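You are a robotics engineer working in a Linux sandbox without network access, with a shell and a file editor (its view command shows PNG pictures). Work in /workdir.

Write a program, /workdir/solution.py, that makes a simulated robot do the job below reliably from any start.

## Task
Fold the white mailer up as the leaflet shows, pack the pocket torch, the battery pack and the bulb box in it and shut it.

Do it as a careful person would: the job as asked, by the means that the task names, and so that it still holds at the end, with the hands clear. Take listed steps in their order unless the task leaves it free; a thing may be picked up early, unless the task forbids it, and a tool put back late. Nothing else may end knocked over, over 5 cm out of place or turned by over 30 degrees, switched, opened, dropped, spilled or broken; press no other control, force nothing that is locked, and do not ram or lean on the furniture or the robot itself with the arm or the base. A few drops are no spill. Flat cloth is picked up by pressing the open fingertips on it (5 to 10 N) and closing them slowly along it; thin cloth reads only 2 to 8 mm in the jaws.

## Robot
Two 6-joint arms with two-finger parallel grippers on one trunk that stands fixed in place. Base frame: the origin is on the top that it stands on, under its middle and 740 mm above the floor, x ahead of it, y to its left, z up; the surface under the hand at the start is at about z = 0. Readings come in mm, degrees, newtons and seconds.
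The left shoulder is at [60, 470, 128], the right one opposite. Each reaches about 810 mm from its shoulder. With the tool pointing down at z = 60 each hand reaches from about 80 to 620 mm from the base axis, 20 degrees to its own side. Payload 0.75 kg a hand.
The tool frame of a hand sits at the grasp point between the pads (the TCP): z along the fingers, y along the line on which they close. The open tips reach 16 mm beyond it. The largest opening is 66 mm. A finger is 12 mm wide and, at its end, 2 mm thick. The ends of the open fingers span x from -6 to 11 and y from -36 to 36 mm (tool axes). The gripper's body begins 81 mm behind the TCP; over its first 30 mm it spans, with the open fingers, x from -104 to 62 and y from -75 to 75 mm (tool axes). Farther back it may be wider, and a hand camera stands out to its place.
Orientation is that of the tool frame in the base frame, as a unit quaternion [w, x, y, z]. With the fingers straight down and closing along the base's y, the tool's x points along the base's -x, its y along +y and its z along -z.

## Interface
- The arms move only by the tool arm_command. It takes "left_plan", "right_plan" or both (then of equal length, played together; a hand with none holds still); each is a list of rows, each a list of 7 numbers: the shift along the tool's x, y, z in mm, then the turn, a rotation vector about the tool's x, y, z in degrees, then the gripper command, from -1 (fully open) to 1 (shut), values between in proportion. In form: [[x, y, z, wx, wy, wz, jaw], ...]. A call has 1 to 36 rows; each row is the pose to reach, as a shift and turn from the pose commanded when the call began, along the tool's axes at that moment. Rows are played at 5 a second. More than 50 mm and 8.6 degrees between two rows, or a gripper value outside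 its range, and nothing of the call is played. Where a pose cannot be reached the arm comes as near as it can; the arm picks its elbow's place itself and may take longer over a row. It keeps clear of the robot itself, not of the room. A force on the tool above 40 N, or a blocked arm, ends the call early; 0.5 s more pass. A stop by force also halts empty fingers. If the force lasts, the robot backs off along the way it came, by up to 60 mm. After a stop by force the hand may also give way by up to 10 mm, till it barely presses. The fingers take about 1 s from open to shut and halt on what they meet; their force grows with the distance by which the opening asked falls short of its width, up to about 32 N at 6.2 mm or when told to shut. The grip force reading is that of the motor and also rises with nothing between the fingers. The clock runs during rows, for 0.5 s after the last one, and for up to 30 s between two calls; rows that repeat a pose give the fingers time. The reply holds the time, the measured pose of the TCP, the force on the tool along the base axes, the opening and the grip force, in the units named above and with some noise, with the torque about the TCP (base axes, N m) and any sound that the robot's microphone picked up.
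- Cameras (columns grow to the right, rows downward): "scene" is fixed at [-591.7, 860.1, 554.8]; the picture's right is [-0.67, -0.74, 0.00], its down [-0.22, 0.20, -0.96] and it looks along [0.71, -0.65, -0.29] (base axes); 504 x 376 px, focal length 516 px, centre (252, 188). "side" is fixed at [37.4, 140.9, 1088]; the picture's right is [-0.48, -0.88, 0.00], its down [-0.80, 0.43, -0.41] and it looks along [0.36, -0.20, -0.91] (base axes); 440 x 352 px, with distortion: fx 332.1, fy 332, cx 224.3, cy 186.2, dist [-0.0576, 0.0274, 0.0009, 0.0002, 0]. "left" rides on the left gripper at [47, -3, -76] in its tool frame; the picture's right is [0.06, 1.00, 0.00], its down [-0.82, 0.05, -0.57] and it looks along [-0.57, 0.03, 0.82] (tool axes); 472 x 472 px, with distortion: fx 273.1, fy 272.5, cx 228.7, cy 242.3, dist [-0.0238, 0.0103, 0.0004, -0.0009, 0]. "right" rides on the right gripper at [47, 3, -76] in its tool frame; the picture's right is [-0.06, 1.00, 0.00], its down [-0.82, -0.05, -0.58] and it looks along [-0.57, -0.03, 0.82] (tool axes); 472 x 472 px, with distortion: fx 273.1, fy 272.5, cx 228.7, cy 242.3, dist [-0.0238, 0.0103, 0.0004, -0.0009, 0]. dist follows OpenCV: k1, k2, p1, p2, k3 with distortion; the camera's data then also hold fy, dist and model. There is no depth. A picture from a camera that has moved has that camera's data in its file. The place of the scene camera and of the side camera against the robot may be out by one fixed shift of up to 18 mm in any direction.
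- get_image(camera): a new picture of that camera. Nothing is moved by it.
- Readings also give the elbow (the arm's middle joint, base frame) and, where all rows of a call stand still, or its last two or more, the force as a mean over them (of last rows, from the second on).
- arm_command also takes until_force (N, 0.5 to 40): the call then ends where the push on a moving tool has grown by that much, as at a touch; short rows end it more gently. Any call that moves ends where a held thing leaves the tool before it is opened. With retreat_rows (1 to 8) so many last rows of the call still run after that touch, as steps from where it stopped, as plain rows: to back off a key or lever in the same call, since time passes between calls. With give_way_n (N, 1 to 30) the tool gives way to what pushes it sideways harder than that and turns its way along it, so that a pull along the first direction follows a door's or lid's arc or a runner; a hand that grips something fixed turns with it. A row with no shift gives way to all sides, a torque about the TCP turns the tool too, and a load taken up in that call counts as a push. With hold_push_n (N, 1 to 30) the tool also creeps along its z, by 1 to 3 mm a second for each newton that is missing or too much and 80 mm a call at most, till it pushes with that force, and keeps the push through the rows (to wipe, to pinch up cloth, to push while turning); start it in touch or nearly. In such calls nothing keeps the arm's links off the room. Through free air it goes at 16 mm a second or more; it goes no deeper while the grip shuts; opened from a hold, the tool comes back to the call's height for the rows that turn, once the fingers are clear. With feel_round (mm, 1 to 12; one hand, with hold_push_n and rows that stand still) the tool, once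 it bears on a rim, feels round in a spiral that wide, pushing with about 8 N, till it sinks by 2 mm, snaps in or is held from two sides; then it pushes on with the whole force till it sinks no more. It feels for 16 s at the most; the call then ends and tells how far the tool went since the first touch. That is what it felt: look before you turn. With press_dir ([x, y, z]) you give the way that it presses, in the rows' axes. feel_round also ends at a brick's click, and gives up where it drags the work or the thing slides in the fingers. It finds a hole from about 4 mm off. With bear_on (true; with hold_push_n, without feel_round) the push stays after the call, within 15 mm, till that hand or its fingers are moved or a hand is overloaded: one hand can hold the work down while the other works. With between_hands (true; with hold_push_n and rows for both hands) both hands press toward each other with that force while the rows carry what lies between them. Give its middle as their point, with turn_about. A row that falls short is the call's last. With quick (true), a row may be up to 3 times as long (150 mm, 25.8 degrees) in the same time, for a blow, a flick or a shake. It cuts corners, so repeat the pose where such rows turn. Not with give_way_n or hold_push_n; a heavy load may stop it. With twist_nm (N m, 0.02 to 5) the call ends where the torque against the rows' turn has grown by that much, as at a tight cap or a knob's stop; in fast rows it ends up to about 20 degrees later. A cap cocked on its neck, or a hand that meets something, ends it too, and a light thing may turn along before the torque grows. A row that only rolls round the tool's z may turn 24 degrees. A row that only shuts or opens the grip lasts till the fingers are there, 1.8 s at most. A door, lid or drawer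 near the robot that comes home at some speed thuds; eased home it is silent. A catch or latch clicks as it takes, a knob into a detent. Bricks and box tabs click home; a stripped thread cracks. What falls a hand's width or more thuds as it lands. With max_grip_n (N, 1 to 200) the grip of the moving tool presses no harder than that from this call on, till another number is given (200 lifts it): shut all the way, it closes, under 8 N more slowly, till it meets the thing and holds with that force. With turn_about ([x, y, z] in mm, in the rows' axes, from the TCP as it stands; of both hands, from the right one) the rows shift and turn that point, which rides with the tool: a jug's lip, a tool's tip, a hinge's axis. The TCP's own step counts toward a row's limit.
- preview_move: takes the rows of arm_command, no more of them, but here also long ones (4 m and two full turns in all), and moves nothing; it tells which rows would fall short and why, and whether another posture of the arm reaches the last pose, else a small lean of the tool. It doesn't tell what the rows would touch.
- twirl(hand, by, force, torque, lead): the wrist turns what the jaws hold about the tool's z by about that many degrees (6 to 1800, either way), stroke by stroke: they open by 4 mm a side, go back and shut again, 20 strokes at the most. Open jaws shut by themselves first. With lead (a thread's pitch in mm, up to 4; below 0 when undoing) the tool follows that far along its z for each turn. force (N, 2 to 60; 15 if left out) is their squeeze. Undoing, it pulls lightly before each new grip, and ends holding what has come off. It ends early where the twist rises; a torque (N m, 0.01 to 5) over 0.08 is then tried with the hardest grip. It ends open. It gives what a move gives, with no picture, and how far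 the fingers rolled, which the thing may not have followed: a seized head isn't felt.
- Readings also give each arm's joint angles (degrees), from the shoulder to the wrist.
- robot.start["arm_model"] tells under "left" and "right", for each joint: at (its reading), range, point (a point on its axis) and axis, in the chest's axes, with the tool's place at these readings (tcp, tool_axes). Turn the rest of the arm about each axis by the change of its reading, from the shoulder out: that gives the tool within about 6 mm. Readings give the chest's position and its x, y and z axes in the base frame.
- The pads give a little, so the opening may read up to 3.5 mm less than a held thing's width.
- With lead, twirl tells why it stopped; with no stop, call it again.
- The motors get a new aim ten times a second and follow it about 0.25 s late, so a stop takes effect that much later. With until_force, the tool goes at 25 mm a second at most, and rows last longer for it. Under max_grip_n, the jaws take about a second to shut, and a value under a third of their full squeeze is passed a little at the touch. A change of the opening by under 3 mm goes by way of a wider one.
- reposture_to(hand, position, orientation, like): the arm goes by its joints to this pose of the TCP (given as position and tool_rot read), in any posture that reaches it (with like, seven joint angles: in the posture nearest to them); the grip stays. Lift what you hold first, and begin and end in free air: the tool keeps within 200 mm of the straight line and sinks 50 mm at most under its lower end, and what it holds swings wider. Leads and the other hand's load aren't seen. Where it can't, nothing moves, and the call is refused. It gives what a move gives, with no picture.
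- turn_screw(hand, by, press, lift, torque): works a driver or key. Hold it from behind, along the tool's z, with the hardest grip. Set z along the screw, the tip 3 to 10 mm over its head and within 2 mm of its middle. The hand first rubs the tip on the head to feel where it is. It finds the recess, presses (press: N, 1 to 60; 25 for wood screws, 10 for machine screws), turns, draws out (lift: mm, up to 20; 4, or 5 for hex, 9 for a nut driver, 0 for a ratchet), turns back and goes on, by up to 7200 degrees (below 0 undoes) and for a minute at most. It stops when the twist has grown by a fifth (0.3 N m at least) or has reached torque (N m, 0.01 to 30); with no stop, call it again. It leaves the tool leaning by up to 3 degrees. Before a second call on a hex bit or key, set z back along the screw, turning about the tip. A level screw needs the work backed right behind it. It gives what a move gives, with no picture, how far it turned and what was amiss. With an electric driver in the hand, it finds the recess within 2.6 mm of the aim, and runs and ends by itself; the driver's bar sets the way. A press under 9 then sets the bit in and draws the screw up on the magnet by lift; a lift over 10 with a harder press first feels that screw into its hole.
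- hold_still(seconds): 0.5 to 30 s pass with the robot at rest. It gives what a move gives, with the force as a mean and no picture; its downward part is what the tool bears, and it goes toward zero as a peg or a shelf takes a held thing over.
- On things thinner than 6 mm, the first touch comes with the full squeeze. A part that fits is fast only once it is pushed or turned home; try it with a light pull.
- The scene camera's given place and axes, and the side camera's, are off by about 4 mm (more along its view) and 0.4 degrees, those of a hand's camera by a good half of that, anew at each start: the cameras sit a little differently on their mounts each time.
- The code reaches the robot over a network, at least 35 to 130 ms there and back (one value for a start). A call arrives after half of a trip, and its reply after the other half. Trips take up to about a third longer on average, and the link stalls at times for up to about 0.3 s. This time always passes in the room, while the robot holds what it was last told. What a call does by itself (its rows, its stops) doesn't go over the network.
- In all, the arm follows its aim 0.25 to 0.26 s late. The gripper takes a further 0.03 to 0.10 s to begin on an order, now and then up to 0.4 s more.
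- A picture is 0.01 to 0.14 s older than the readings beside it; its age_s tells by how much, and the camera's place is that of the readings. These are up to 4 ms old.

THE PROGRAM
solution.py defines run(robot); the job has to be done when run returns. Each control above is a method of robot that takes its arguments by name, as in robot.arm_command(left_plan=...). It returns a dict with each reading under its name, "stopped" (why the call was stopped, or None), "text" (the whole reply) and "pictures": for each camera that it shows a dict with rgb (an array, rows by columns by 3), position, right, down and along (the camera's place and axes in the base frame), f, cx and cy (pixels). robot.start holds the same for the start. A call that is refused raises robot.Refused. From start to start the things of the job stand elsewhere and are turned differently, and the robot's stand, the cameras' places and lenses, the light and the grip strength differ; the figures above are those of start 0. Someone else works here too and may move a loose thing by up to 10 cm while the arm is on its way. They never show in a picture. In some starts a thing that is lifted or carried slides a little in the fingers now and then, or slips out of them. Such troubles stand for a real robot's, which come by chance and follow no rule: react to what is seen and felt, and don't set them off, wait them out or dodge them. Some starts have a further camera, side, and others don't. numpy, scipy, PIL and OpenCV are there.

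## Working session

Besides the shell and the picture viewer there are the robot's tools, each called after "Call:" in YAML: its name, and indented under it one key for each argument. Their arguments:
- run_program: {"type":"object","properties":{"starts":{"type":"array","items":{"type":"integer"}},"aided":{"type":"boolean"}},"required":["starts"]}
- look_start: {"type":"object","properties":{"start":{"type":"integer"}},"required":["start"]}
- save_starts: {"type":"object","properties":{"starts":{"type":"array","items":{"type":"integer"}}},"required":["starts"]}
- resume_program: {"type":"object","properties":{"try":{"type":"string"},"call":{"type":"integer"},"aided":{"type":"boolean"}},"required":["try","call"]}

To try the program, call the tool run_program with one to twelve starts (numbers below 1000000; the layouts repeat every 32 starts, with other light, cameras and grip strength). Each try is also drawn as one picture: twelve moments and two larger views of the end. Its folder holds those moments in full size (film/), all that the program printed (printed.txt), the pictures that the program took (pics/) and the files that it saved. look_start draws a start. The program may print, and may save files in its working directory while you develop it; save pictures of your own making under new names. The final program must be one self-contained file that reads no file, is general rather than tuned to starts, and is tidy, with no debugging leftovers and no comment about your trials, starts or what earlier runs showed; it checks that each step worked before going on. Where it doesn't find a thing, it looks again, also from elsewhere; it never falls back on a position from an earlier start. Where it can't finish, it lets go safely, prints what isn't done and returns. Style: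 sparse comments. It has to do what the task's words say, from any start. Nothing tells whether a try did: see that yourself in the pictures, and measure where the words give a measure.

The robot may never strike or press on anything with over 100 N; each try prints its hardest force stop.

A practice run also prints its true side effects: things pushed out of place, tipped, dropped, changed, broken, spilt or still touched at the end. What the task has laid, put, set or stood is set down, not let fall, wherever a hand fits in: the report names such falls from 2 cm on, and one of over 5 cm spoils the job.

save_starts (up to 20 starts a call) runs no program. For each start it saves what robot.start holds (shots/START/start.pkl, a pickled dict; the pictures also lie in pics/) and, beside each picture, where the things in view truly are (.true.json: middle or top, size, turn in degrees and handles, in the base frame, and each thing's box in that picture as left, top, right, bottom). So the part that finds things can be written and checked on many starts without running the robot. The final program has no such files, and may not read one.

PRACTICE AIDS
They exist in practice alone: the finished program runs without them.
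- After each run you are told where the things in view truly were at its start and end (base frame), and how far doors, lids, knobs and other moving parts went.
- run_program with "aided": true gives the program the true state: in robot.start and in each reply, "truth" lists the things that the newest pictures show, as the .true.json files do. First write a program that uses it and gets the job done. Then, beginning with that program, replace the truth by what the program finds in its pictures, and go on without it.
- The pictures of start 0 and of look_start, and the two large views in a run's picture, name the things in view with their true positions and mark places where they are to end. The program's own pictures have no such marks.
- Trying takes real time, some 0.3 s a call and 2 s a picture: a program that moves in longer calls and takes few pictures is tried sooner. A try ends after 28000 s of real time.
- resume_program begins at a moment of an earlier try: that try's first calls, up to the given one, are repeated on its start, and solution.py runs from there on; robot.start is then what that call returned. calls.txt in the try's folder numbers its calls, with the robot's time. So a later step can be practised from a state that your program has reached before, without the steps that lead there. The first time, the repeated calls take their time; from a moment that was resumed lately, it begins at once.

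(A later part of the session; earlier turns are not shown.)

```bash
cd /workdir; cat src/g_job.py
```

```text
# ---------------------------------------------------------------- the job

FRONT = ['front', 'front ear+', 'front ear-']
BACK = ['back', 'back ear+', 'back ear-', 'lid', *LID_FLAPS]
WALLS = {'front': (), 'back': ()}
# where the hands reach best for the long walls, the side walls, the packing, the left wing and the lid
FOR_WALLS, FOR_SIDES = planar(218, -118, 0), planar(290, -90, 90)
FOR_PACKING = {'left': planar(290, 20, 90), 'right': planar(290, -50, 90)}
FOR_WING, FOR_LID = planar(310, -20, 90), planar(310, 45, 90)
# place in the mailer, the hand's tilt away from the lid, its rolls, and whether it grips the item lengthwise
PACKING = {TORCH: ((12, 22), 26, (90, -90), False), BATTERY: ((22, -20), 3, (180,), True),
           BULB: ((-38, -16), 3, (180,), False)}


class Job(Hands):
    def prise(self, arm, name, length, along, peak=40):
        """Raises a flat flap: one fingertip stands by its crease, the other pinches its cut edge and lifts it."""
        def plan(finger):
            H = self.M @ crease(name, self.angles)
            return [H @ tool(aim(180, tilt - a, 90 * finger), [length - 61, along, z], w, finger) for a, z, w in track]

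        lifting = (0, 0, 0, 0, 0, 2, 5, 8, *np.linspace(12, peak, 7), *[peak] * 12)
        track = [(0, 25, 66), (0, .5, 66), (0, .5, 63), *[(a, .5, 60) for a in lifting]]
        for tilt in (2.4, 2.9, 2, 2.6, 3.2):
            if self.bent(name) > 9.5:
                return
            poses = self.work(arm, plan, (1, -1), 66, [name])
            self.move(arm, *poses[:2], mm=6)
            self.bear(arm, 8)
            self.follow(arm, poses[2:10], openings=[45] * 8, max_grip_n=6)
            arm.press = 13
            self.follow(arm, poses[10:])
            self.note(f'prised {arm.width}')
            self.grip(arm, 66, max_grip_n=200)
            arm.press = 0
            self.move(arm, raised(poses[-1], 20), raised(poses[0], 45), degrees=8)
            self.settle(arm, 3)
            self.adopt(self.weigh(self.picture(arm), [(self.M, self.angles)], {name: (12, 24)}, (12, 12, 4), WIDE[1:]), [name])
        need(self.bent(name) > 9.5, f'the {name} flap does not come up')

    def sweep(self, arm, track, moving, turns=(0,), rolls=(90, -90), leans=(0,), holder=None):
        """Poses that take a fingertip along a track of (point, crease frame, tilt, opening).

        The hand points against the frame's z, tilted toward its crease; a negative opening names the leading finger."""
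        def plan(variant):
            turn, roll, lean = variant
            return [self.M @ tool(H[:3, :3] @ aim(180 + turn, tilt, roll) @ rot(EY * lean * sin(roll)), point, w, -sin(roll))
                    for point, H, tilt, w in track]

        return self.work(arm, plan, list(itertools.product(turns, rolls, leans)), abs(track[0][3]), moving, holder)

    def wedge(self, name, bent, radius, along, tilt, play=0):
        """A row of a track that squeezes a flap toward its parent, with a fingertip behind each."""
        angles = {**self.angles, **bent}
        H, point = crease(name, angles), on_flap(name, angles, radius, along)
        return point, H, tilt, -np.clip((apply(inv(H), point)[2] + 2.5 + play) / sin(tilt), 0, 66)

    def arc(self, name, along, rows, opening=0):
        H = crease(name, self.angles)
        return [(on_flap(name, {**self.angles, name: a}, r, along), H, tilt, opening) for a, r, tilt in rows]

    def lay_out(self):
        """Sets aside the items that are in the way and slides the blank to where both hands reach it."""
        walls_up = folded({'front': 90, 'back': 90}, GRID_PANEL, GRID_AT)[::2]
        later = [(blend(FOR_WALLS, FOR_SIDES, t), walls_up, 22 + 8 * t) for t in np.linspace(0, 1, 9)]
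        later.append((FOR_WALLS, GRID_AT[::2], 30))
        for _ in range(11):
            self.park(self.left)
            self.survey(self.right)
            steps, places = self.way_to(FOR_WALLS)
            swept = later + [(M, GRID_AT[::2], 18) for M in places]
            keep_off = np.concatenate([np.c_[apply(M, P), np.full(len(P), margin)] for M, P, margin in swept])
            for name in ITEMS:
                if self.holder(name) or distance(item_spheres(name, self.seek(name)), keep_off) < 0:
                    self.put_aside(self.pick(name), keep_off)
            self.note(f'view steps {steps.ravel()}')
            if alike(self.M, FOR_WALLS, 14, 5):
                return
            step = steps.sum(0) * [1, 1, 0] if abs(steps[1, 2]) < 4 else steps[0] if norm(steps[0]) > 15 else steps[1]
            self.park(self.left)
            self.slide(step / np.ceil(max(1, abs(step[2]) / 85)) * (1, 1, 1.15))
            self.failures = 0
        need(alike(self.M, FOR_WALLS, 35, 10), 'the blank does not get to its place')

    def fold_front(self):
        arm, holder = self.right, self.left
        self.park(holder)
        self.survey(arm, {'front': (20, 55, 88)})
        if self.bent('front') < 80:
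            self.prise(arm, 'front', 62.5, 40)
            rows = [(25, 85, 45), (0, 75, 45), (3, 53, 45)] + [(a, 53 - a / 25, 45) for a in (*range(15, 151, 15), 154)]
            holding = [(15, 38, -90)], [{'front': a} for a in (60, 120, 150)]
            poses = self.sweep(arm, self.arc('front', 30, rows), FRONT, (0, 20, -20), holder=holding)
            self.move(arm, *poses[:3], mm=6)
            self.move(arm, *poses[3:], mm=10)
            self.call('hold_still', seconds=10)
            self.note('over')
            self.move(arm, *poses[:5:-1], raised(poses[0], 50), mm=15)
            self.angles.update({'front': 88, 'front ear+': -12, 'front ear-': -12})
            self.note('front done#')
            self.lift_off(holder)
            self.park(holder)
            self.survey(arm, {'front': (20, 55), 'front ear+': (), 'front ear-': ()})
        need(self.bent('front') > 78, 'the front wall does not stay up')

    def fold_back(self):
        arm, holder = self.left, self.right
        holding = [(-185, -12, 30), (-185, -12, 0), (-185, -12, 60), (180, -12, 150)], [{'back': a} for a in range(30, 151, 20)]
        self.park(holder)
        self.survey(arm, {'back': (35, 70, 88), 'tuck': (20,)})
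        if self.bent('back') < 45:
            self.prise(arm, 'tuck', 56.8, 0)
            rows = [(10, 240, 40), (0, 230, 40), (2, 205, 40)] + [(a, 204, max(40, 10 + a / 3)) for a in range(10, 141, 10)]
            poses = self.sweep(arm, self.arc('back', -20, rows, 66), BACK, (0, 20, -20), holder=holding)
            self.move(arm, *poses[:3], mm=6)
            self.move(arm, *poses[3:], mm=15, rest=12)
            self.note('over')
            self.move(arm, *poses[:10:-1], pose(None, self.M[:3, :3] @ [0, 170, 5]) @ poses[11], mm=15)
            self.angles['back'], holding = 70, None
            self.note('raised#')
        if self.bent('back') < 80:
            rows = [(35, 110, 55), (50, 50, 55)] + [(a, 50 - a / 40, 55) for a in (*range(60, 151, 15), 154)]
            poses = self.sweep(arm, self.arc('back', -45, rows), BACK, (0, 15, -15), holder=holding)
            self.move(arm, *poses, mm=8)
            self.insist(arm, poses[-1])
            self.call('hold_still', seconds=10)
            self.note('dwelt')
            self.move(arm, *poses[:2:-1], poses[0], mm=12)
            self.angles['back'] = 88
            self.note('back done#')
            self.lift_off(holder)
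            self.park(arm)
            self.survey(holder, {'back': (35, 65), 'lid': (), 'tuck': ()})
        need(self.bent('back') > 78, 'the back wall does not stay up')

    def bring(self, side, wall, goal):
        self.seize(side, wall, None if alike(self.M, goal) else goal)

    def fold_ears(self, side):
        arm, H = self.hands[side], crease('outer' + MARK[side], {})
        names = [f'{wall} ear{MARK[side]}' for wall in ('back', 'front')]
        self.bring(-side, 'front', FOR_SIDES)
        self.survey(arm, {**WALLS, **dict.fromkeys(names, (0, 45, 85))})
        for name, way, twist in zip(names, (side, -side), (22, 10)):
            if self.bent(name) > 65:
                continue
            track = [(on_flap(name, {**self.angles, name: a}, 38, 17 * way, 5),
                      H @ planar(0, 0, -way * np.interp(a, (0, 150), (-5, twist))), 52, 0)
                     for a in (-50, *range(-30, 136, 15), 153)]
            track.insert(0, (track[0][0] + [55 * side, 0, 40], *track[0][1:]))
            poses = self.sweep(arm, track, [name], (0, 10, -10), (90, -90, 180))
            self.move(arm, *poses, mm=8, rest=18)
            self.note('ear over')
            self.move(arm, *poses[:8:-1], back(poses[9], 50), mm=15)
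            self.angles[name] = 86
            self.note('ear done#')
        self.survey(arm, {**WALLS, **dict.fromkeys(names, (0, 45))})
        need(min(map(self.bent, names)) > 60, 'an ear does not stay in')

    def upright(self, arm, side):
        """Takes the lid by a wing and brings the back wall upright."""
        def plan(variant):
            A, B = (self.across('lid', {'back': a}, 55, -100 * side, *variant) for a in ((self.bent('back') + 90) / 2, 94))
            return [back(A, 65), A, B, back(B, 70)]

        poses = self.work(arm, plan, list(itertools.product(-side * np.array([45, 60, 75]), (1, -1))), 66)
        self.move(arm, *poses[:3], openings=[66, 66, 6], mm=8, rest=6)
        self.grip(arm, 50)
        self.move(arm, poses[3], mm=20)
        self.angles['back'] = 88
        self.note('upright')
        self.survey(arm, WALLS)

    def fold_side(self, side):
        """Raises a side wall and rolls its inner half over, between the fingers, till the tabs are in their slots."""
        arm = self.hands[side]
        names = outer, rim, inner = [part + MARK[side] for part in ('outer', 'rim', 'inner')]
        self.seize(-side, 'front' if side < 0 else 'outer')
        self.survey(arm, {**WALLS, **({outer: (0, 55), rim: (0, 55), inner: ()} if self.bent(inner) > 9.5 else {})})
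        if side < 0 and self.bent('back') < 87:
            self.upright(arm, side)
        self.prise(arm, inner, 60.7, -15 * side, 36)
        H = crease(outer, self.angles)

        def row(wall, top, flap, radius, tilt, opening):
            point = on_flap(inner, {outer: wall, rim: top, inner: flap}, radius, -20 * side)
            return point, H, tilt, -(min(66, (90.5 - side * point[0]) / cos(tilt)) if opening is None else opening)

        rise = [(0, 0, 25, 85, 40, 0), (0, 0, 0, 75, 40, 0), (0, 0, 3, 51, 40, 0), (0, 0, 20, 50, 40, 0),
                (12, 8, 24, 49, 40, 0), *[(wall, 8, 26, 49, 42, 0) for wall in (25, 40, 55, 70, 82, 93)]]
        leave = [(wall, 0, 10, 49, 48, 0) for wall in (70, 45, 20)]
        roll = [(20, 3, 15, 8, 52, 0), (40, 3, 15, 8, 52, 0), (55, 3, 15, 8, 48, 20), (70, 3, 15, 8, 44, 50),
                (88, 3, 15, 8, 40, 66), (89, 25, 18, 9, 40, 66), (88, 50, 20, 11, 40, 66), (88, 75, 22, 14, 40, 66),
                (88, 100, 25, 19, 40, 66)]
        lower = [(90, 95, 40, 31, 32, None), (90, 90, 55, 42, 24, None), (90, 85, 72, 47, 17, None)]
        track = [row(*r) for r in rise + leave + roll + lower]
        track += [(np.array([side * (90.3 - w * cos(tilt) / 2), -20, 15 + w * sin(tilt) / 2]), H, tilt, 0)
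                  for tilt, w in ((15, 20), (7, 14), (0, 10), (-6, 10))]
        poses, openings = self.sweep(arm, track, names), [abs(r[3]) for r in track]
        self.move(arm, *poses[:11], mm=8, rest=12)
        self.angles[outer], self.clicks = 55, 0
        self.move(arm, *poses[11:15], mm=12)
        self.move(arm, *poses[15:19], openings=openings[15:19], mm=7)
        self.move(arm, *poses[19:23], openings=openings[19:23], mm=4, rest=15)
        self.note('rim')
        self.angles.update({rim: 55, inner: 35})
        self.move(arm, *poses[23:26], openings=openings[23:26], mm=5)
        self.note('rolled')
        for _ in range(5):
            self.move(arm, poses[-4], openings=[26], mm=5)
            self.grip(arm, 0, max_grip_n=200)
            self.move(arm, *poses[-3:], mm=3, degrees=2.5)
            self.note(f'turn {arm.width}')
            self.grip(arm, 26)
            if self.clicks >= 2:
                break
        self.move(arm, poses[-2], raised(poses[-2], 90), mm=15)
        self.note('side done#')
        need(self.clicks >= 2, 'the tabs of a side wall do not click home')
        self.angles.update(dict.fromkeys([*names, 'front', 'back ear' + MARK[side], 'front ear' + MARK[side]], 90))

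    def put_in(self, name):
        def plan(roll):
            T = self.M @ tool(aim(90, tilt, roll) @ rot(EY * arm.lean), [x, y + tilt / 10, CARD + 4.5 + tilt / 12])
            return [back(T, 90), T]

        (x, y), tilt, rolls, lengthwise = PACKING[name]
        if not self.holder(name):
            arm = self.nearer(self.seek(name)[:3, 3])
            if not alike(self.M, FOR_PACKING[arm.name]):
                self.seize(-1, 'outer', FOR_PACKING[arm.name])
            self.release(self.right)
            self.park(self.other(arm))
            self.survey(arm, {'lid': ()})
        arm = self.pick(name, lengthwise)
        self.set_down(arm, self.work(arm, plan, rolls, None)[1], 90)
        self.inside.add(name)
        self.note('put#')

    def pack(self):
        def within(place):
            return np.all(np.abs(apply(inv(self.M), place[:3, 3])[:2]) < (78, 52))

        for name in PACKING:
            if name not in self.inside:
                self.put_in(name)
        self.park(self.left)
        view = self.survey(self.right, tilts=(4, 9)).view
        for name in PACKING:
            if not any(within(place) for _, place in view.find(name, CARD)):
                self.note(f'view unseen {name}')
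                if self.search(name) and not within(self.items[name]):
                    self.inside.remove(name)
        need(len(self.inside) == len(PACKING), 'an item lies outside the mailer')

    def twist(self, arm, name, steps, radius, along, leans, rest):
        """Takes a flap between the fingers and turns it through the steps (lid, flap); the last two ease it back."""
        def plan(variant):
            way = [self.across(name, {'lid': lid, name: flap}, radius, along, *variant) for lid, flap in steps]
            return [back(way[0], 85), *way, back(way[-1], 85)]

        steps = [(self.bent('lid'), self.bent(name)), *steps]
        poses = self.work(arm, plan, list(itertools.product(leans, (1, -1))), 46, [name] + ['lid'] * (name == 'tuck'))
        self.move(arm, *poses[:2], mm=10)
        self.grip(arm, 0, max_grip_n=200)
        self.move(arm, *poses[2:-3], mm=7, rest=rest)
        self.note(f'{name} twisted {arm.width}#')
        self.move(arm, *poses[-3:-1], mm=10, degrees=6)
        self.grip(arm, 36)
        self.move(arm, poses[-1], mm=15)
        self.angles[name] = steps[-1][1]
        self.note(f'{name} left')

    def bend_tuck(self):
        self.bring(1, 'outer', FOR_LID)
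        self.survey(self.right, {'lid': (14,), 'tuck': (20, 56)})
        if self.bent('tuck') < 48:
            steps = [(-4, 40), (-8, 52), (-11, 65), (-13, 80), (-15, 95), (-16, 106), (-6, 80), (3, 58)]
            self.twist(self.right, 'tuck', steps, 11, 0, (40, 50), 20)
            self.survey(self.right, {'lid': (14,), 'tuck': (20,)})
        need(self.bent('tuck') > 45, 'the tuck flap does not stay bent')

    def fold_wing(self, side):
        """Bends a wing half way, as pushing on a flat one would only tip the lid, then squeezes it onto the lid."""
        arm, name = self.hands[side], 'wing' + MARK[side]
        self.bring(-side, 'outer', FOR_WING if side > 0 else FOR_LID)
        self.bear(self.other(arm), 8)
        self.survey(arm, {'lid': (14,), name: (0, 45, 95) if self.failures else ()})
        if self.bent(name) < 25:
            steps = [(self.bent('lid'), a) for a in (25, 45, 65, 84, 64, 42)]
            self.twist(arm, name, steps, 15, 56 * side, side * np.array([20, 35, 50]), 8)
            self.survey(arm, {'lid': (14,), name: (0,)})
        need(self.bent(name) > 25, 'a wing does not stay bent')
        if self.bent(name) < 88:
            first = min(60, self.bent(name)) - 20
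            track = [self.wedge(name, {name: a}, 43, 55 * side, min(120, 180 - a / 2), np.interp(a, (80, 120), (10, 0)))
                     for a in (first, *np.linspace(first, 100, 5), 120, 140, 160, 168)]
            track[0] = (track[0][0] + track[0][1][:3, :3] @ [45, 0, -25], *track[0][1:])
            poses, openings = self.sweep(arm, track, [name], leans=side * np.array([15, 30, 42])), [abs(r[3]) for r in track]
            self.move(arm, *poses[1:], openings=openings[1:], mm=7)
            self.note('wing over')
            self.call('hold_still', seconds=5)
            self.move(arm, *poses[-2:3:-1], openings=openings[-2:3:-1], mm=15)
            self.move(arm, back(poses[4], 60), mm=15)
            self.angles[name] = 95
            self.note('wing done#')
            self.survey(arm, {'lid': (14,), name: (0, 45, 65, 80)})
        need(self.bent(name) > 87, 'a wing does not stay folded')

    def lower_lid(self):
        """Creases the lid by pushing down on the tuck flap; a push on the lid itself would slide the mailer."""
        arm = self.right
        self.release(self.left)
        self.park(self.left)
        self.survey(arm, {'lid': (15, 30), 'tuck': ()})
        if self.bent('lid') < 20:
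            start = self.bent('lid') + self.bent('back') - 90
            shapes = [{}, {}, {'tuck': 70}] + [{'back': 90, 'lid': max(a, start), 'tuck': 80} for a in (8, 20, 32, 43, 53)]
            shapes = [{**self.angles, **shape} for shape in shapes]
            track = [(on_flap('tuck', a, 20, 0), crease('tuck', a), 105 + .8 * a.get('lid', 0), 0) for a in shapes]
            track[0] = (track[0][0] + [0, 25, 40], *track[0][1:])
            poses = self.sweep(arm, track, ['lid', *LID_FLAPS], leans=(0, 15, 30))
            self.move(arm, *poses[1:], mm=6, rest=15)
            self.note('lid over#')
            self.move(arm, *poses[-2:3:-1], raised(poses[4], 45), mm=12)
            self.angles.update(back=86, lid=30)
            self.note('lid left#')
            self.survey(arm, {'lid': (0, 15), 'tuck': ()})
        need(self.bent('lid') > 17, 'the lid does not stay bent')

    def prop(self, arm):
        """Stands the open fingers against the back wall, so that the mailer cannot slide away."""
        def plan(variant):
            T = self.M @ tool(rot(EY * variant[0]) @ aim(-90, *variant[1:]), [0, 60, 32])
            return [back(T, 45), T]

        self.move(arm, *self.work(arm, plan, list(itertools.product((0, 20, 35), (45, 55), (0, 180))), 66), mm=6)
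        self.note('propped')

    def shut(self):
        """Squeezes the tuck flap toward the lid, steers it in behind the front wall and presses the lid down."""
        arm = self.right
        self.park(self.left)
        self.survey(arm, {'lid': (30, 50, 70, 88), 'tuck': (57, 95)} if self.failures else {'lid': ()})
        if self.failures < 3:
            self.prop(self.left)
            self.survey(arm, {'lid': (), 'tuck': ()})
        start, track = self.bent('lid') + self.bent('back') - 90, []
        if start < 58 or self.bent('tuck') < 75:
            steps = [(0, 80), (0, 100), (20, 112), *[(lid, 118) for lid in (30, 40, 50, 58, 64, 69)]]
            track = [self.wedge('tuck', {}, 33, 0, 118)] * 2
            track += [self.wedge('tuck', {'back': 90, 'lid': max(lid, min(start, 48)), 'tuck': tuck}, 33, 0, 124 + 5 * (lid > 50))
                      for lid, tuck in steps]
        for lid, tilt in ((72, 150), (78, 160), (84, 168), (90, 170), (93, 170)):
            angles = {'back': 90, 'lid': lid}
            track.append((on_flap('lid', angles, 67, 0, 2.5), crease('tuck', angles), tilt, 62))
        track[0] = (track[0][0] + track[0][1][:3, :3] @ [28, 0, -35], *track[0][1:])
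        poses, lag = self.sweep(arm, track, ['lid', *LID_FLAPS], leans=(0, 15, 30, 45)), np.zeros(3)
        for i in range(1, len(poses)):
            self.move(arm, pose(None, lag) @ poses[i], openings=[abs(track[i][3])], mm=7, degrees=3)
            if 2 < i < len(poses) - 2:
                lag += .7 * (poses[i] - arm.at)[:3, 3]
                lag *= min(1, 14 / (norm(lag) + .01))
            self.note(f'shut {i} w{arm.width}' + '#' * (i in (7, 10)))
        self.bear(arm, 8)
        self.call('hold_still', seconds=10)
        above = (arm.at - poses[-1])[2, 3]
        self.note(f'above {above:.1f}')
        self.lift_off(arm)
        self.angles.update(back=90, lid=90, tuck=90)
        self.move(self.left, back(self.left.goal, 45))
        self.park(self.left)
        self.note('shut done#')
        stray = self.survey(arm, {'lid': (5, 30, 55)}, (42,)).stray
        need(above < 8 and self.bent('lid') > 72 and stray < .08, 'the lid does not stay shut')

    def finish(self):
        self.recover()
        for arm in self.arms:
            if arm.holds:
                self.put_aside(arm, np.c_[apply(self.M, folded(self.angles, GRID_PANEL, GRID_AT)), np.full(len(GRID_AT), 20)])
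            self.park(arm)

    def steps(self):
        return [('finding the things', self.take_stock), ('laying the blank ready', self.lay_out),
                ('the front wall', self.fold_front), ('the back wall', self.fold_back),
                ('the left ears', lambda: self.fold_ears(1)), ('the right ears', lambda: self.fold_ears(-1)),
                ('the right wall', lambda: self.fold_side(-1)), ('the left wall', lambda: self.fold_side(1)),
                ('packing', self.pack), ('the left wing', lambda: self.fold_wing(1)), ('the tuck flap', self.bend_tuck),
                ('the right wing', lambda: self.fold_wing(-1)), ('the lid', self.lower_lid), ('shutting', self.shut)]

    def do(self):
        steps, troubles = self.steps(), 0
        while steps and self.failures < 5 and troubles < 30:
            try:
                self.note(f'STEP {steps[0][0]}')
                steps[0][1]()
                steps, self.failures = steps[1:], 0
            except (Trouble, self.robot.Refused) as trouble:
                print(f'At {steps[0][0]}: {trouble}')
                self.note(f'TROUBLE {trouble}#')
                self.failures, troubles = self.failures + 1, troubles + 1
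                self.recover()
        print('Not done: ' + ', '.join(what for what, _ in steps) if steps else 'The mailer is folded, packed and shut.')
        try:
            self.finish()
        except (Trouble, self.robot.Refused) as trouble:
            print(f'At taking the hands away: {trouble}')


def run(robot):
    Job(robot).do()
```

```bash
cd /workdir; cat src/f_hands.py src/e_look.py
```

```text
# ---------------------------------------------------------------- holding and moving things

BLANK = KDTree(GRID_AT[:, :2])
RIM_SPOTS = [(0, 245), (190, 0), (-190, 0), *itertools.product((105, -105), (-80, 170))]


def on_flap(name, angles, radius, along, behind=3):
    """A point behind a flap's outer face, in the mailer's frame and clear of the table."""
    a = angles.get(name, 0)
    p = apply(crease(name, angles), [radius * cos(a) + behind * sin(a), along, radius * sin(a) - behind * cos(a)])
    return np.r_[p[:2], max(p[2], 4.5)]


class Hands(Eyes):
    def __init__(self, robot):
        super().__init__(robot)
        self.hands, self.inside = {1: self.left, -1: self.right}, set()

    def hold(self, arm, work, spots, changes, opening=66, force=18):
        """Presses the mailer down with both fingertips, out of the way of the other hand's work.

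        A spot is (x, y, the way the hand points over the mailer)."""
        mate = self.other(arm)
        around = np.concatenate([self.card(*changes)] + [mate.spheres(q, 'all') for q in work])
        options = [tool(aim(azimuth, tilt, roll), [x, y, CARD + 5 * sin(tilt) - 1])
                   for (x, y, azimuth), tilt, roll in itertools.product(spots, (10, 20, 30, 40), (0, 180))]
        k, path = self.choose(arm, [[self.M @ raised(T, 25), self.M @ T] for T in options], around, 'roots')
        self.note(f'work hold {np.array(spots[k // 8])} {k % 8 // 2 * 10 + 10} {k % 2 * 180} cost {self.cost:.0f}')
        self.go(arm, path[0], opening)
        self.settle(arm)
        self.look(arm)
        self.lean_on(arm, self.M @ options[k], force)

    def lift_off(self, arm):
        arm.press = 0
        self.move(arm, raised(arm.goal, 25))

    def work(self, arm, plan, variants, opening, moving=(), holder=None, fingers=None, costs=None):
        """Brings the hand to the start of the best variant of a plan, looks, and plans anew from there.

        A holder (spots, changes of the creases) has the other hand press the mailer down first."""
        mate = self.other(arm)
        other = mate.spheres(mate.q, 'all')
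        if holder:
            x, y, azimuth = holder[0][0]
            other = np.array([[*apply(self.M @ pose(aim(azimuth, 25), (x, y, 0)), -EZ * d), d * .55] for d in (25, 60, 115)])
        around = np.r_[self.card(but=moving), other]
        k, path = self.choose(arm, [plan(v) for v in variants], around, fingers, costs=costs)
        self.note(f'work {np.array(variants[k])} cost {self.cost:.0f}')
        self.go(arm, path[0], opening)
        if holder:
            self.hold(mate, path, *holder)
        self.settle(arm)
        self.look(arm)
        return plan(variants[k])

    def across(self, name, bent, radius, along, lean, finger, inward=0):
        """Tool pose with a flap between the fingers, leaning along its crease."""
        angles = {**self.angles, **bent}
        P = self.M @ crease(name, angles) @ pose(rot(-EY * angles.get(name, 0)))
        return P @ tool(axes([-cos(lean), -sin(lean), 0], finger * EZ), [radius, along, inward])

    def seize(self, side, wall, goal=None):
        """Holds the mailer by the front or side wall at one end, slides it to any goal, and frees the other hand."""
        def plan(variant):
            T = self.across(name, {name: 90}, 43, along, *variant, inward)
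            way = [T] + [blend(self.M, goal, t) @ inv(self.M) @ T for t in np.linspace(.1, 1, 10) if goal is not None]
            return [back(T, 55), *way, back(way[-1], 60)]

        arm = self.hands[side]
        name, along, leans, inward = (('front', 25 * side, (30 * side, 18 * side), 0) if wall == 'front' else
                                      ('outer' + MARK[side], -18 * side, (-30 * side, -15 * side, -42 * side), 3.3))
        self.release(self.other(arm))
        if arm.holds == name and goal is None:
            return
        self.release(arm)
        self.park(self.other(arm))
        self.survey(arm)
        variants, card = list(itertools.product(leans, (1, -1))), self.card(wary=.04)
        room = [min(distance(np.c_[apply(T, BODY[:, :3]), BODY[:, 3]], card) for T in plan(v)[:2]) for v in variants]
        costs = 2 * np.maximum(0, 20 - np.array(room)) + [6 * (lean == 18 * side) for lean, _ in variants]
        poses = self.work(arm, plan, variants, 30, PANELS, costs=costs)
        self.move(arm, *poses[:2], mm=10)
        self.grip(arm, 0, max_grip_n=22)
        arm.holds = name
        self.note(f'seized {arm.width}')
        need(abs(arm.width - 2.3 - 2 * inward) < 1.8 + inward / 2, f'the {arm.name} hand has missed the wall')
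        if goal is not None:
            self.move(arm, *poses[2:-1], rest=2)
            self.M = goal
            self.note('carried#')

    def release(self, arm):
        if arm.holds in PANELS:
            arm.holds, arm.press = None, 0
            self.grip(arm, 26, max_grip_n=200)
            self.move(arm, back(arm.goal, 58), mm=20)

    def way_to(self, goal):
        """Places that take the flat blank to the goal: a shift, a turn about its middle and another shift."""
        low = self.fixtures[self.fixtures[:, 2] <= 20]
        things = np.concatenate([low] + [item_spheres(*item) for item in self.items.items()])
        weight = np.where(np.arange(len(things)) < len(low), 1, .06)
        start, end = (np.r_[apply(M, CENTRE)[:2], yaw_of(M)] for M in (self.M, goal))

        def cost(way):
            knots = np.concatenate([np.linspace(a, b, 1 + int(norm((b - a) / (30, 30, 8))), endpoint=False)
                                    for a, b in zip(way, way[1:])])
            local = np.array([apply(inv(planar(*knot)), things[:, :3]) for knot in knots]) + CENTRE
            crowding = weight * np.maximum(0, 22 + things[:, 3] - BLANK.query(local[..., :2])[0])
            return crowding.max(1).sum() + len(knots) + 6 * np.any(way[1] != start), knots

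        short, hubs = wrap(end[2] - start[2]), grid(range(215, 336, 20), range(-200, -59, 20)).reshape(-1, 3)[:, :2]
        hubs = [*hubs] + [start[:2]] * int(norm(hubs - start[:2], axis=1).min() < 25 or abs(short) < 4)
        turns = [short] + [short - 360 * np.sign(short)] * int(abs(short) > 110)
        way = min((np.array([start, [*hub, start[2]], [*hub, start[2] + turn], [*end[:2], start[2] + turn]])
                   for hub in hubs for turn in turns), key=lambda way: cost(way)[0])
        return np.diff(way, axis=0), [planar(*knot) @ pose(None, -CENTRE) for knot in cost(way)[1]]

    def slide(self, step):
        """Shifts the flat blank under the right fingertips, or turns it about the left ones; the step is x, y, yaw."""
        def moved(t):
            return pose(None, np.r_[step[:2] * t, 0]) @ self.M @ about(CENTRE, EZ * step[2] * t)

        def plan(k):
            spot, tilt, roll = variants[k]
            spot = np.r_[spot, CARD - 1 + 4 * abs(sin(tilt))]
            points = [apply(moved(t), spot) for t in np.linspace(0, 1, 11)]
            ways = np.array([self.bearing(self.right, point) for point in points])
            rolls = roll + ways - ways[5] - step[2] * np.linspace(-.5, .5, 11)
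            poses = [tool(aim(way, tilt, roll), point) for way, roll, point in zip(ways, rolls, points)]
            return [raised(poses[0], 25), *poses, raised(poses[-1], 25)]

        spots, holder = [CENTRE[:2]], None
        if step[2]:
            toward = self.bearing(self.left, self.M[:3, 3]) - yaw_of(self.M)
            spots = sorted(RIM_SPOTS, key=lambda spot: max(apply(moved(t), [*spot, 0])[1] for t in (0, 1)))[:3]
            holder = [(*CENTRE[:2], toward + more) for more in (0, 30, -30)], [], 0, 3
        variants = list(itertools.product(spots, (0, 15, 30, -20), (0, 90, -90)))
        costs = [4 * (k // 12) + 3 * (variant[1] < 0) for k, variant in enumerate(variants)]
        poses = self.work(self.right, plan, range(len(variants)), 0, holder=holder, costs=costs)
        self.move(self.right, poses[0], raised(poses[1], 1), mm=6)
        self.bear(self.right, 10)
        self.right.press, self.right.drag = 12, .8
        self.play(self.right, self.right.line([poses[1]] * 3 + poses[2:-1], self.right.want, 6, 3),
                  hold_push_n=14, press_dir=(-poses[1][2, :3]).tolist())
        self.M = moved(1)
        self.note('slid')
        for arm in self.arms[0 if holder else 1:]:
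            self.lift_off(arm)

    def holder(self, name):
        return next((arm for arm in self.arms if arm.holds == name), None)

    def pick(self, name, lengthwise=False):
        """Picks an item up from the table, unless it is in a hand already, and gives that hand."""
        def plan(turn, lean):
            T = self.items[name] @ tool(aim(turn + 90 * lengthwise, 0) @ rot(EY * lean), [0, 0, 3.5 - height / 2])
            return [raised(T, 55), T]

        length, width, height = ITEMS[name][0]
        span = length if lengthwise else width
        for _ in range(7):
            if self.holder(name):
                return self.holder(name)
            arm = self.nearer(self.seek(name)[:3, 3])
            mate = self.other(arm)
            self.park(mate)
            turns, leans = (0, 180) * 3, np.repeat((0, 12, 24), 2)
            k, path = self.choose(arm, list(map(plan, turns, leans)), np.r_[self.card(), mate.spheres(mate.q, 'all')],
                                  'roots', costs=leans)
            arm.lean = leans[k]
            self.go(arm, path[0], 66)
            self.settle(arm)
            if not self.spot(name, [self.picture(arm)]):
                continue
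            self.note(f'item {name}')
            poses = min(plan(0, arm.lean), plan(180, arm.lean), key=lambda p: gap(p[0], arm.goal)[1])
            if not alike(poses[0], arm.goal, 14, 14):
                continue
            opening = min(66, span + 24)
            self.move(arm, poses[0], raised(poses[1], 20), openings=[66, opening])
            self.settle(arm)
            self.move(arm, poses[1], mm=5, rest=1)
            self.grip(arm, 0, max_grip_n=22)
            self.note(f'gripped {arm.width}')
            if -5 < arm.width - span < 4:
                arm.holds, arm.load = name, item_spheres(name, inv(poses[1]) @ self.items.pop(name))
            else:
                self.grip(arm, opening, max_grip_n=200)
            self.move(arm, raised(poses[1], 45))
        raise Trouble(f'the {name} cannot be picked up')

    def set_down(self, arm, T, retreat):
        need(arm.width > 12, f'the {arm.holds} has slipped out')
        self.move(arm, back(T, 12), mm=10)
        self.settle(arm, 2)
        self.move(arm, T, mm=3, rest=2)
        self.note(f'down {arm.width}')
        arm.holds, arm.load = None, arm.load[:0]
        self.grip(arm, min(66, arm.width + 8), max_grip_n=200)
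        self.move(arm, back(T, 15), mm=5)
        self.move(arm, back(T, retreat), mm=15)

    def put_aside(self, arm, keep_off):
        """Sets the item in the hand down on the nearest bare spot that is off the given spheres."""
        name, (length, _, height) = arm.holds, ITEMS[arm.holds][0]
        cells = grid(TABLE_X, TABLE_Y)[::3, ::3][self.free[::3, ::3] > length / 2 + 20]
        around = np.concatenate([keep_off] + [item_spheres(*item) + [0, 0, 0, 25] for item in self.items.items()])
        cells = cells[(cdist(cells, around[:, :3]) - around[:, 3]).min(1) > length / 2 + 12]
        cells = cells[np.argsort(norm(cells - arm.goal[:3, 3], axis=1))[:40]]
        need(len(cells), f'there is no room for the {name}')
        options = [tool(aim(self.bearing(arm, cell) + turn, 0) @ rot(EY * arm.lean), cell + 4.5 * EZ)
                   for cell in cells for turn in (0, 90, -90)]
        k, path = self.choose(arm, [[raised(T, 45), T] for T in options], costs=np.arange(len(options)) / 30)
        self.go(arm, path[0])
        self.settle(arm)
        along = options[k][:3, :3] @ (arm.load[-1] - arm.load[0])[:3]
        self.set_down(arm, options[k], 55)
        self.items[name] = pose(axes(EZ, np.cross(EZ, along)), cells[k // 3] + EZ * height / 2)
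        self.note(f'item {name}')

    def recover(self):
        """Lets go of the mailer and takes both hands off it; an item stays in the hand."""
        self.doubts = [{'back': a, 'lid': 0} for a in (45, 70, 90, 110)]
        for arm in self.arms:
            if arm.holds in PANELS or arm.width < 12:
                arm.holds, arm.load = None, arm.load[:0]
            arm.press = 0
            for way in (back(arm.at, 55), raised(arm.at, 55), back(arm.at, 25)):
                try:
                    if not arm.holds:
                        self.grip(arm, min(66, arm.width + 16), max_grip_n=200)
                    if arm.at[2, 3] < 240:
                        self.move(arm, way)
                    break
                except (Trouble, self.robot.Refused):
                    continue


# ---------------------------------------------------------------- finding things

CENTRE = np.array([0, 54, 0])
TABLE_X, TABLE_Y, CELL = np.arange(0, 701, 5), np.arange(-560, 341, 5), 5
LID_FLAPS = ['tuck', 'wing+', 'wing-']
WIDE = (40, 30, 20, 14, 8, 5, 3)
LOOKOUTS = [(380, -370), (420, -130), (330, 140), (230, -420), (520, -380), (200, 150), (480, 130), (250, -150)]


def item_spheres(name, place):
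    length, width, _ = ITEMS[name][0]
    return np.c_[apply(place, np.outer(np.linspace(-.5, .5, 4), EX) * (length - width * .6)), np.full(4, width * .62)]


class Eyes(Rig):
    """Keeps track of the mailer, the items and the free part of the table."""

    def __init__(self, robot):
        super().__init__(robot)
        self.items, self.free = {}, np.zeros((len(TABLE_X), len(TABLE_Y)))

    def note(self, what):
        pass

    def nearer(self, point):
        return self.left if point[1] > -30 else self.right

    def bearing(self, arm, point):
        return deg(np.arctan2(*(point - arm.root)[1::-1]))

    def stand(self, arm, poses, costs=None):
        mate = self.other(arm)
        around = np.r_[self.card(wary=.1), mate.spheres(mate.q, 'all')]
        _, path = self.choose(arm, [[T, T] for T in poses], around, 'all', 40, costs)
        self.go(arm, path[0], None if arm.holds else 66)

    def park(self, arm):
        side = np.sign(arm.root[1])
        if side * arm.goal[1, 3] < 350 or arm.goal[2, 3] < 150:
            self.stand(arm, [tool(aim(-20 * side, 0, roll), [340, 380 * side, 170]) for roll in (0, 90, -90)])

    def gazes(self, arm, point, distance, turn, tilt):
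        """Hand poses with the camera on a line to the point."""
        C = back(pose(aim(self.bearing(arm, point) + turn, tilt), point), distance)
        return [C @ pose(rot(EZ * spin)) @ inv(arm.mount) for spin in range(0, 360, 45)]

    def overlook(self, x, y):
        point = np.array([x, y, 0])
        arm = self.nearer(point)
        if not self.other(arm).holds:
            self.park(self.other(arm))
        self.stand(arm, [T for tilt in (10, 22) for T in self.gazes(arm, point, 400, 0, tilt)], np.repeat([0, 3], 8))
        return self.picture(arm)

    def find_mailer(self):
        scene = self.call('get_image', camera='scene')['pictures']['scene']
        turns = range(0, 360, 5)
        score, self.M = View(scene, camera_pose(scene)).locate(self.angles, planar(300, -100, 0), 350, turns)
        for x, y in [np.clip(apply(self.M, CENTRE)[:2], (200, -330), (420, 200))] + LOOKOUTS[:3]:
            score, M = self.overlook(x, y).locate(self.angles, planar(x, y, 0), 250, turns)
            self.note(f'view found {score:.2f}')
            if score > .45:
                self.M = M
                return
        raise Trouble('the mailer is not in sight')

    def calibration_shots(self, arm):
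        target, shots = apply(self.M, CENTRE), []
        toward = arm.root - target
        target += unit(toward * [1, 1, 0]) * np.interp(norm(toward), (320, 420, 520, 650), (-100, 0, 0, 130))
        self.park(self.other(arm))
        for tilt, roll, reach in ((12, 0, 260), (15, 70, 220), (25, 140, 230), (25, -140, 230), (15, -70, 220)):
            turns = [aim(self.bearing(arm, target), tilt + more, roll) for more in (0, 12, -20, -35)]
            try:
                self.stand(arm, [pose(R, target - R @ apply(arm.mount, EZ * (reach + far))) for R in turns for far in (0, 30)])
            except Trouble:
                continue
            view = self.picture(arm)
            fit = max((Fit(view, M, {}, slide=(.01,) * 3, camera=(30, 6), reaches=WIDE + (3,))
                       for M in (self.M, view.locate({}, self.M, 130, range(-24, 25, 6))[1])), key=lambda f: f.score)
            self.note(f'view {fit.matched} {fit.share:.2f}')
            if fit.matched > 90 and fit.share > .6:
                covariance = 4 * fit.covariance[3:, 3:] + np.diag(np.repeat([.4, .1], 3) ** 2)
                shots.append((arm, view, fit.camera, np.linalg.inv(np.linalg.cholesky(covariance))))
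        need(len(shots) > 2, f'the {arm.name} camera does not make out the blank')
        return shots

    def calibrate(self):
        """Learns the joints' and cameras' errors from pictures of the flat blank."""
        shots = self.calibration_shots(self.right) + self.calibration_shots(self.left)
        shifts = [camera_shift([s[1] for s in shots if s[0] is arm], arm.given_mount) for arm in self.arms]
        spread = np.r_[np.tile([1, .6, .6, 2, 1.2, 3, .5, .5, .5, .25, .25, .25], 2), 30, 30, 8]

        def adopt(x):
            v = x * spread
            for arm, shift, own in zip(self.arms, shifts, v[:24].reshape(2, 12)):
                arm.offset, arm.mount = own[:6], pose(None, shift + own[6:9]) @ arm.given_mount @ pose(rot(own[9:]))
            return self.M @ planar(*v[24:])

        def errors(x):
            M = adopt(x)
            return np.concatenate([W @ delta(C, inv(M) @ arm.true_pose(view.posture) @ arm.mount)
                                   for arm, view, C, W in shots] + [x])

        best = least_squares(errors, np.zeros(len(spread)), loss='soft_l1', f_scale=2, max_nfev=20)
        agreed = best.cost < 7 * len(shots)
        self.M = adopt(best.x * agreed)
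        self.note(f'cal {best.cost:.0f} {len(shots)} {self.left.offset} {self.right.offset}')
        need(agreed, 'the pictures of the blank do not agree')

    def chart(self, views):
        """Notes how far each spot of the table is from anything on it, and where the leaflet stands."""
        cells, corner = grid(TABLE_X, TABLE_Y), (TABLE_X[0], TABLE_Y[0])
        blank = cv2.dilate(views[0].shadow(self.M, {}, corner, self.free.shape, CELL), np.ones((7, 7))) > 0
        bare = np.any([v.under((np.abs(v.green) < .09) * (v.robot == 0), cells) for v in views], 0)
        white = np.any([v.under(v.white, cells) > .3 for v in views], 0) & ~bare & ~blank
        self.free = CELL * cv2.distanceTransform(np.pad(bare | blank, 1).astype(np.uint8), cv2.DIST_L2, 5)[1:-1, 1:-1]
        white &= (cells[..., 0] > 380) & (np.abs(cells[..., 1] + 150) < 390)
        white = cv2.morphologyEx(cv2.morphologyEx(white.astype(np.uint8), cv2.MORPH_CLOSE, np.ones((3, 3))),
                                 cv2.MORPH_OPEN, np.ones((11, 11)))
        patch = cv2.connectedComponents(white)[1]
        white = patch == 1 + np.bincount(patch.ravel(), minlength=2)[1:].argmax()
        foot = [(TABLE_X[column.argmax()], y) for column, y in zip(white.T[::5], TABLE_Y[::5]) if column.any()]
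        self.fixtures = np.r_[self.fixtures, np.reshape([(x + 20 + .4 * z, y, z, 20) for x, y in foot
                                                         for z in range(0, 270, 33)], (-1, 4))]
        self.note(f'view leaflet {np.array(foot[::3]).tolist()}')

    def spot(self, name, views, limit=.3):
        """Notes where the views show an item, or forgets its place."""
        near = self.items.pop(name, self.M)
        found = [(misfit + gap(near, P)[0] / 1000, P) for view in views for misfit, P in view.find(name)
                 if misfit < limit and P[1, 3] < TABLE_Y[-1]]
        if found:
            self.items[name] = min(found, key=lambda f: f[0])[1]
        return bool(found)

    def search(self, name):
        places = sorted(LOOKOUTS, key=lambda xy: (xy[1] > 0) != (name == TORCH))
        return name in self.items or any(self.spot(name, [self.overlook(*xy)]) for xy in places)

    def seek(self, name):
        need(self.search(name), f'the {name} is not in sight')
        return self.items[name]

    def take_stock(self):
        self.find_mailer()
        self.calibrate()
        views = [self.overlook(*xy) for xy in LOOKOUTS[2::-1]]
        self.chart(views)
        for name in ITEMS:
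            self.spot(name, views)
            self.note(f'item {name}')

    def adopt(self, fit, names=()):
        if fit.good:
            self.M, self.angles, self.doubts = fit.M, fit.angles, []
        self.note(f'look {fit.matched} {fit.share:.2f} {fit.bare:.2f} {fit.stray:.2f} ' + ' '.join(f'{n}~{fit.angles[n]:.0f}' for n in names))
        return fit.good

    def slack(self):
        """The creases that give a little, with their spread in degrees."""
        free = {'back': 2, 'lid': 2} if self.bent('back') > 45 else {}
        return {**free, 'front': 2} if self.bent('front') > 45 > self.bent('rim-') else free

    def look(self, arm):
        """Corrects the mailer's place from where the hand stands; a large shift has to fit clearly better."""
        view, free = self.picture(arm), {**self.slack(), **{name: 4 for name in LID_FLAPS if self.bent('back') > 45}}
        near = Fit(view, self.M, self.angles, free, (3, 3, 1))
        far = Fit(view, self.M, self.angles, free, reaches=(24, 16, 10, 6, 4, 3))
        fit = far if far.score > 1.3 * near.score + 3 else near
        self.adopt(fit)
        need(not fit.wrong, 'the mailer is not where it was')

    def weigh(self, view, places, guesses, slide, reaches):
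        """The best fit from any of the places (pose, creases), trying each guess at each named crease in turn."""
        free = {**self.slack(), **dict.fromkeys(guesses, 8)}
        fits = [Fit(view, M, angles, free, slide, reaches=reaches) for M, angles in places]
        fit = max(fits + [Fit(view, self.M, self.angles, free)], key=lambda f: f.score)
        for name, values in guesses.items():
            others = [Fit(view, fit.M, {**fit.angles, name: a}, free, reaches=(24, 14, 8, 5, 3)) for a in values]
            fit = max([fit] + others, key=lambda f: f.score + 4 * (f is fit))
        return fit

    def viewpoint(self, arm, panels, distance, tilts):
        """Takes the hand to where its camera sees most of the mailer and of the named panels."""
        weight = 1 + 5 * np.isin(EDGE_PANEL, [list(PANELS).index(name) for name in panels])
        middle = CENTRE if self.bent('back') < 45 else (0, 25, 125) if 'lid' in panels and self.bent('lid') < 72 else (0, 0, 25)
        point, poses, seen = apply(self.M, middle), [], []
        for turn, tilt in itertools.product(range(-90, 91, 30), tilts):
            poses += self.gazes(arm, point, distance, turn, tilt)
            C = inv(self.M) @ poses[-1] @ arm.mount
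            i, kind, *_ = in_sight(C[:3, 3], self.angles)
            P = apply(inv(C), folded(self.angles, EDGE_PANEL[i], EDGE_AT[i]))
            seen += [weight[i][(kind != FACE) & (norm(P[:, :2], axis=1) < .6 * P[:, 2])].sum()] * 8
        self.stand(arm, poses, 25 * (1 - np.array(seen) / max(seen)))

    def survey(self, arm, guesses=None, tilts=(12, 27, 42)):
        """Finds the mailer anew, and the angles of the creases that there are guesses for."""
        guesses = guesses or {}
        shapes = [self.angles] + [{**self.angles, name: a} for name in ('back', 'lid') for a in guesses.get(name, ())]
        for distance, span, turn in ((260, 130, 36), (340, 160, 60), (410, 220, 180), *[(0, 300, 180)] * 2):
            if distance:
                self.viewpoint(arm, guesses, distance + 50 * bool(self.doubts), tilts)
            view = self.picture(arm) if distance else self.overlook(*LOOKOUTS[self.dice.integers(3)])
            places = [(view.locate(angles, self.M, span, range(-turn, turn + 1, 6))[1], angles) for angles in shapes]
            fit = self.weigh(view, [(self.M, self.angles)] + places, guesses, (20, 20, 8), WIDE)
            if self.adopt(fit, guesses):
                return fit
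        raise Trouble('the mailer is not made out')
```

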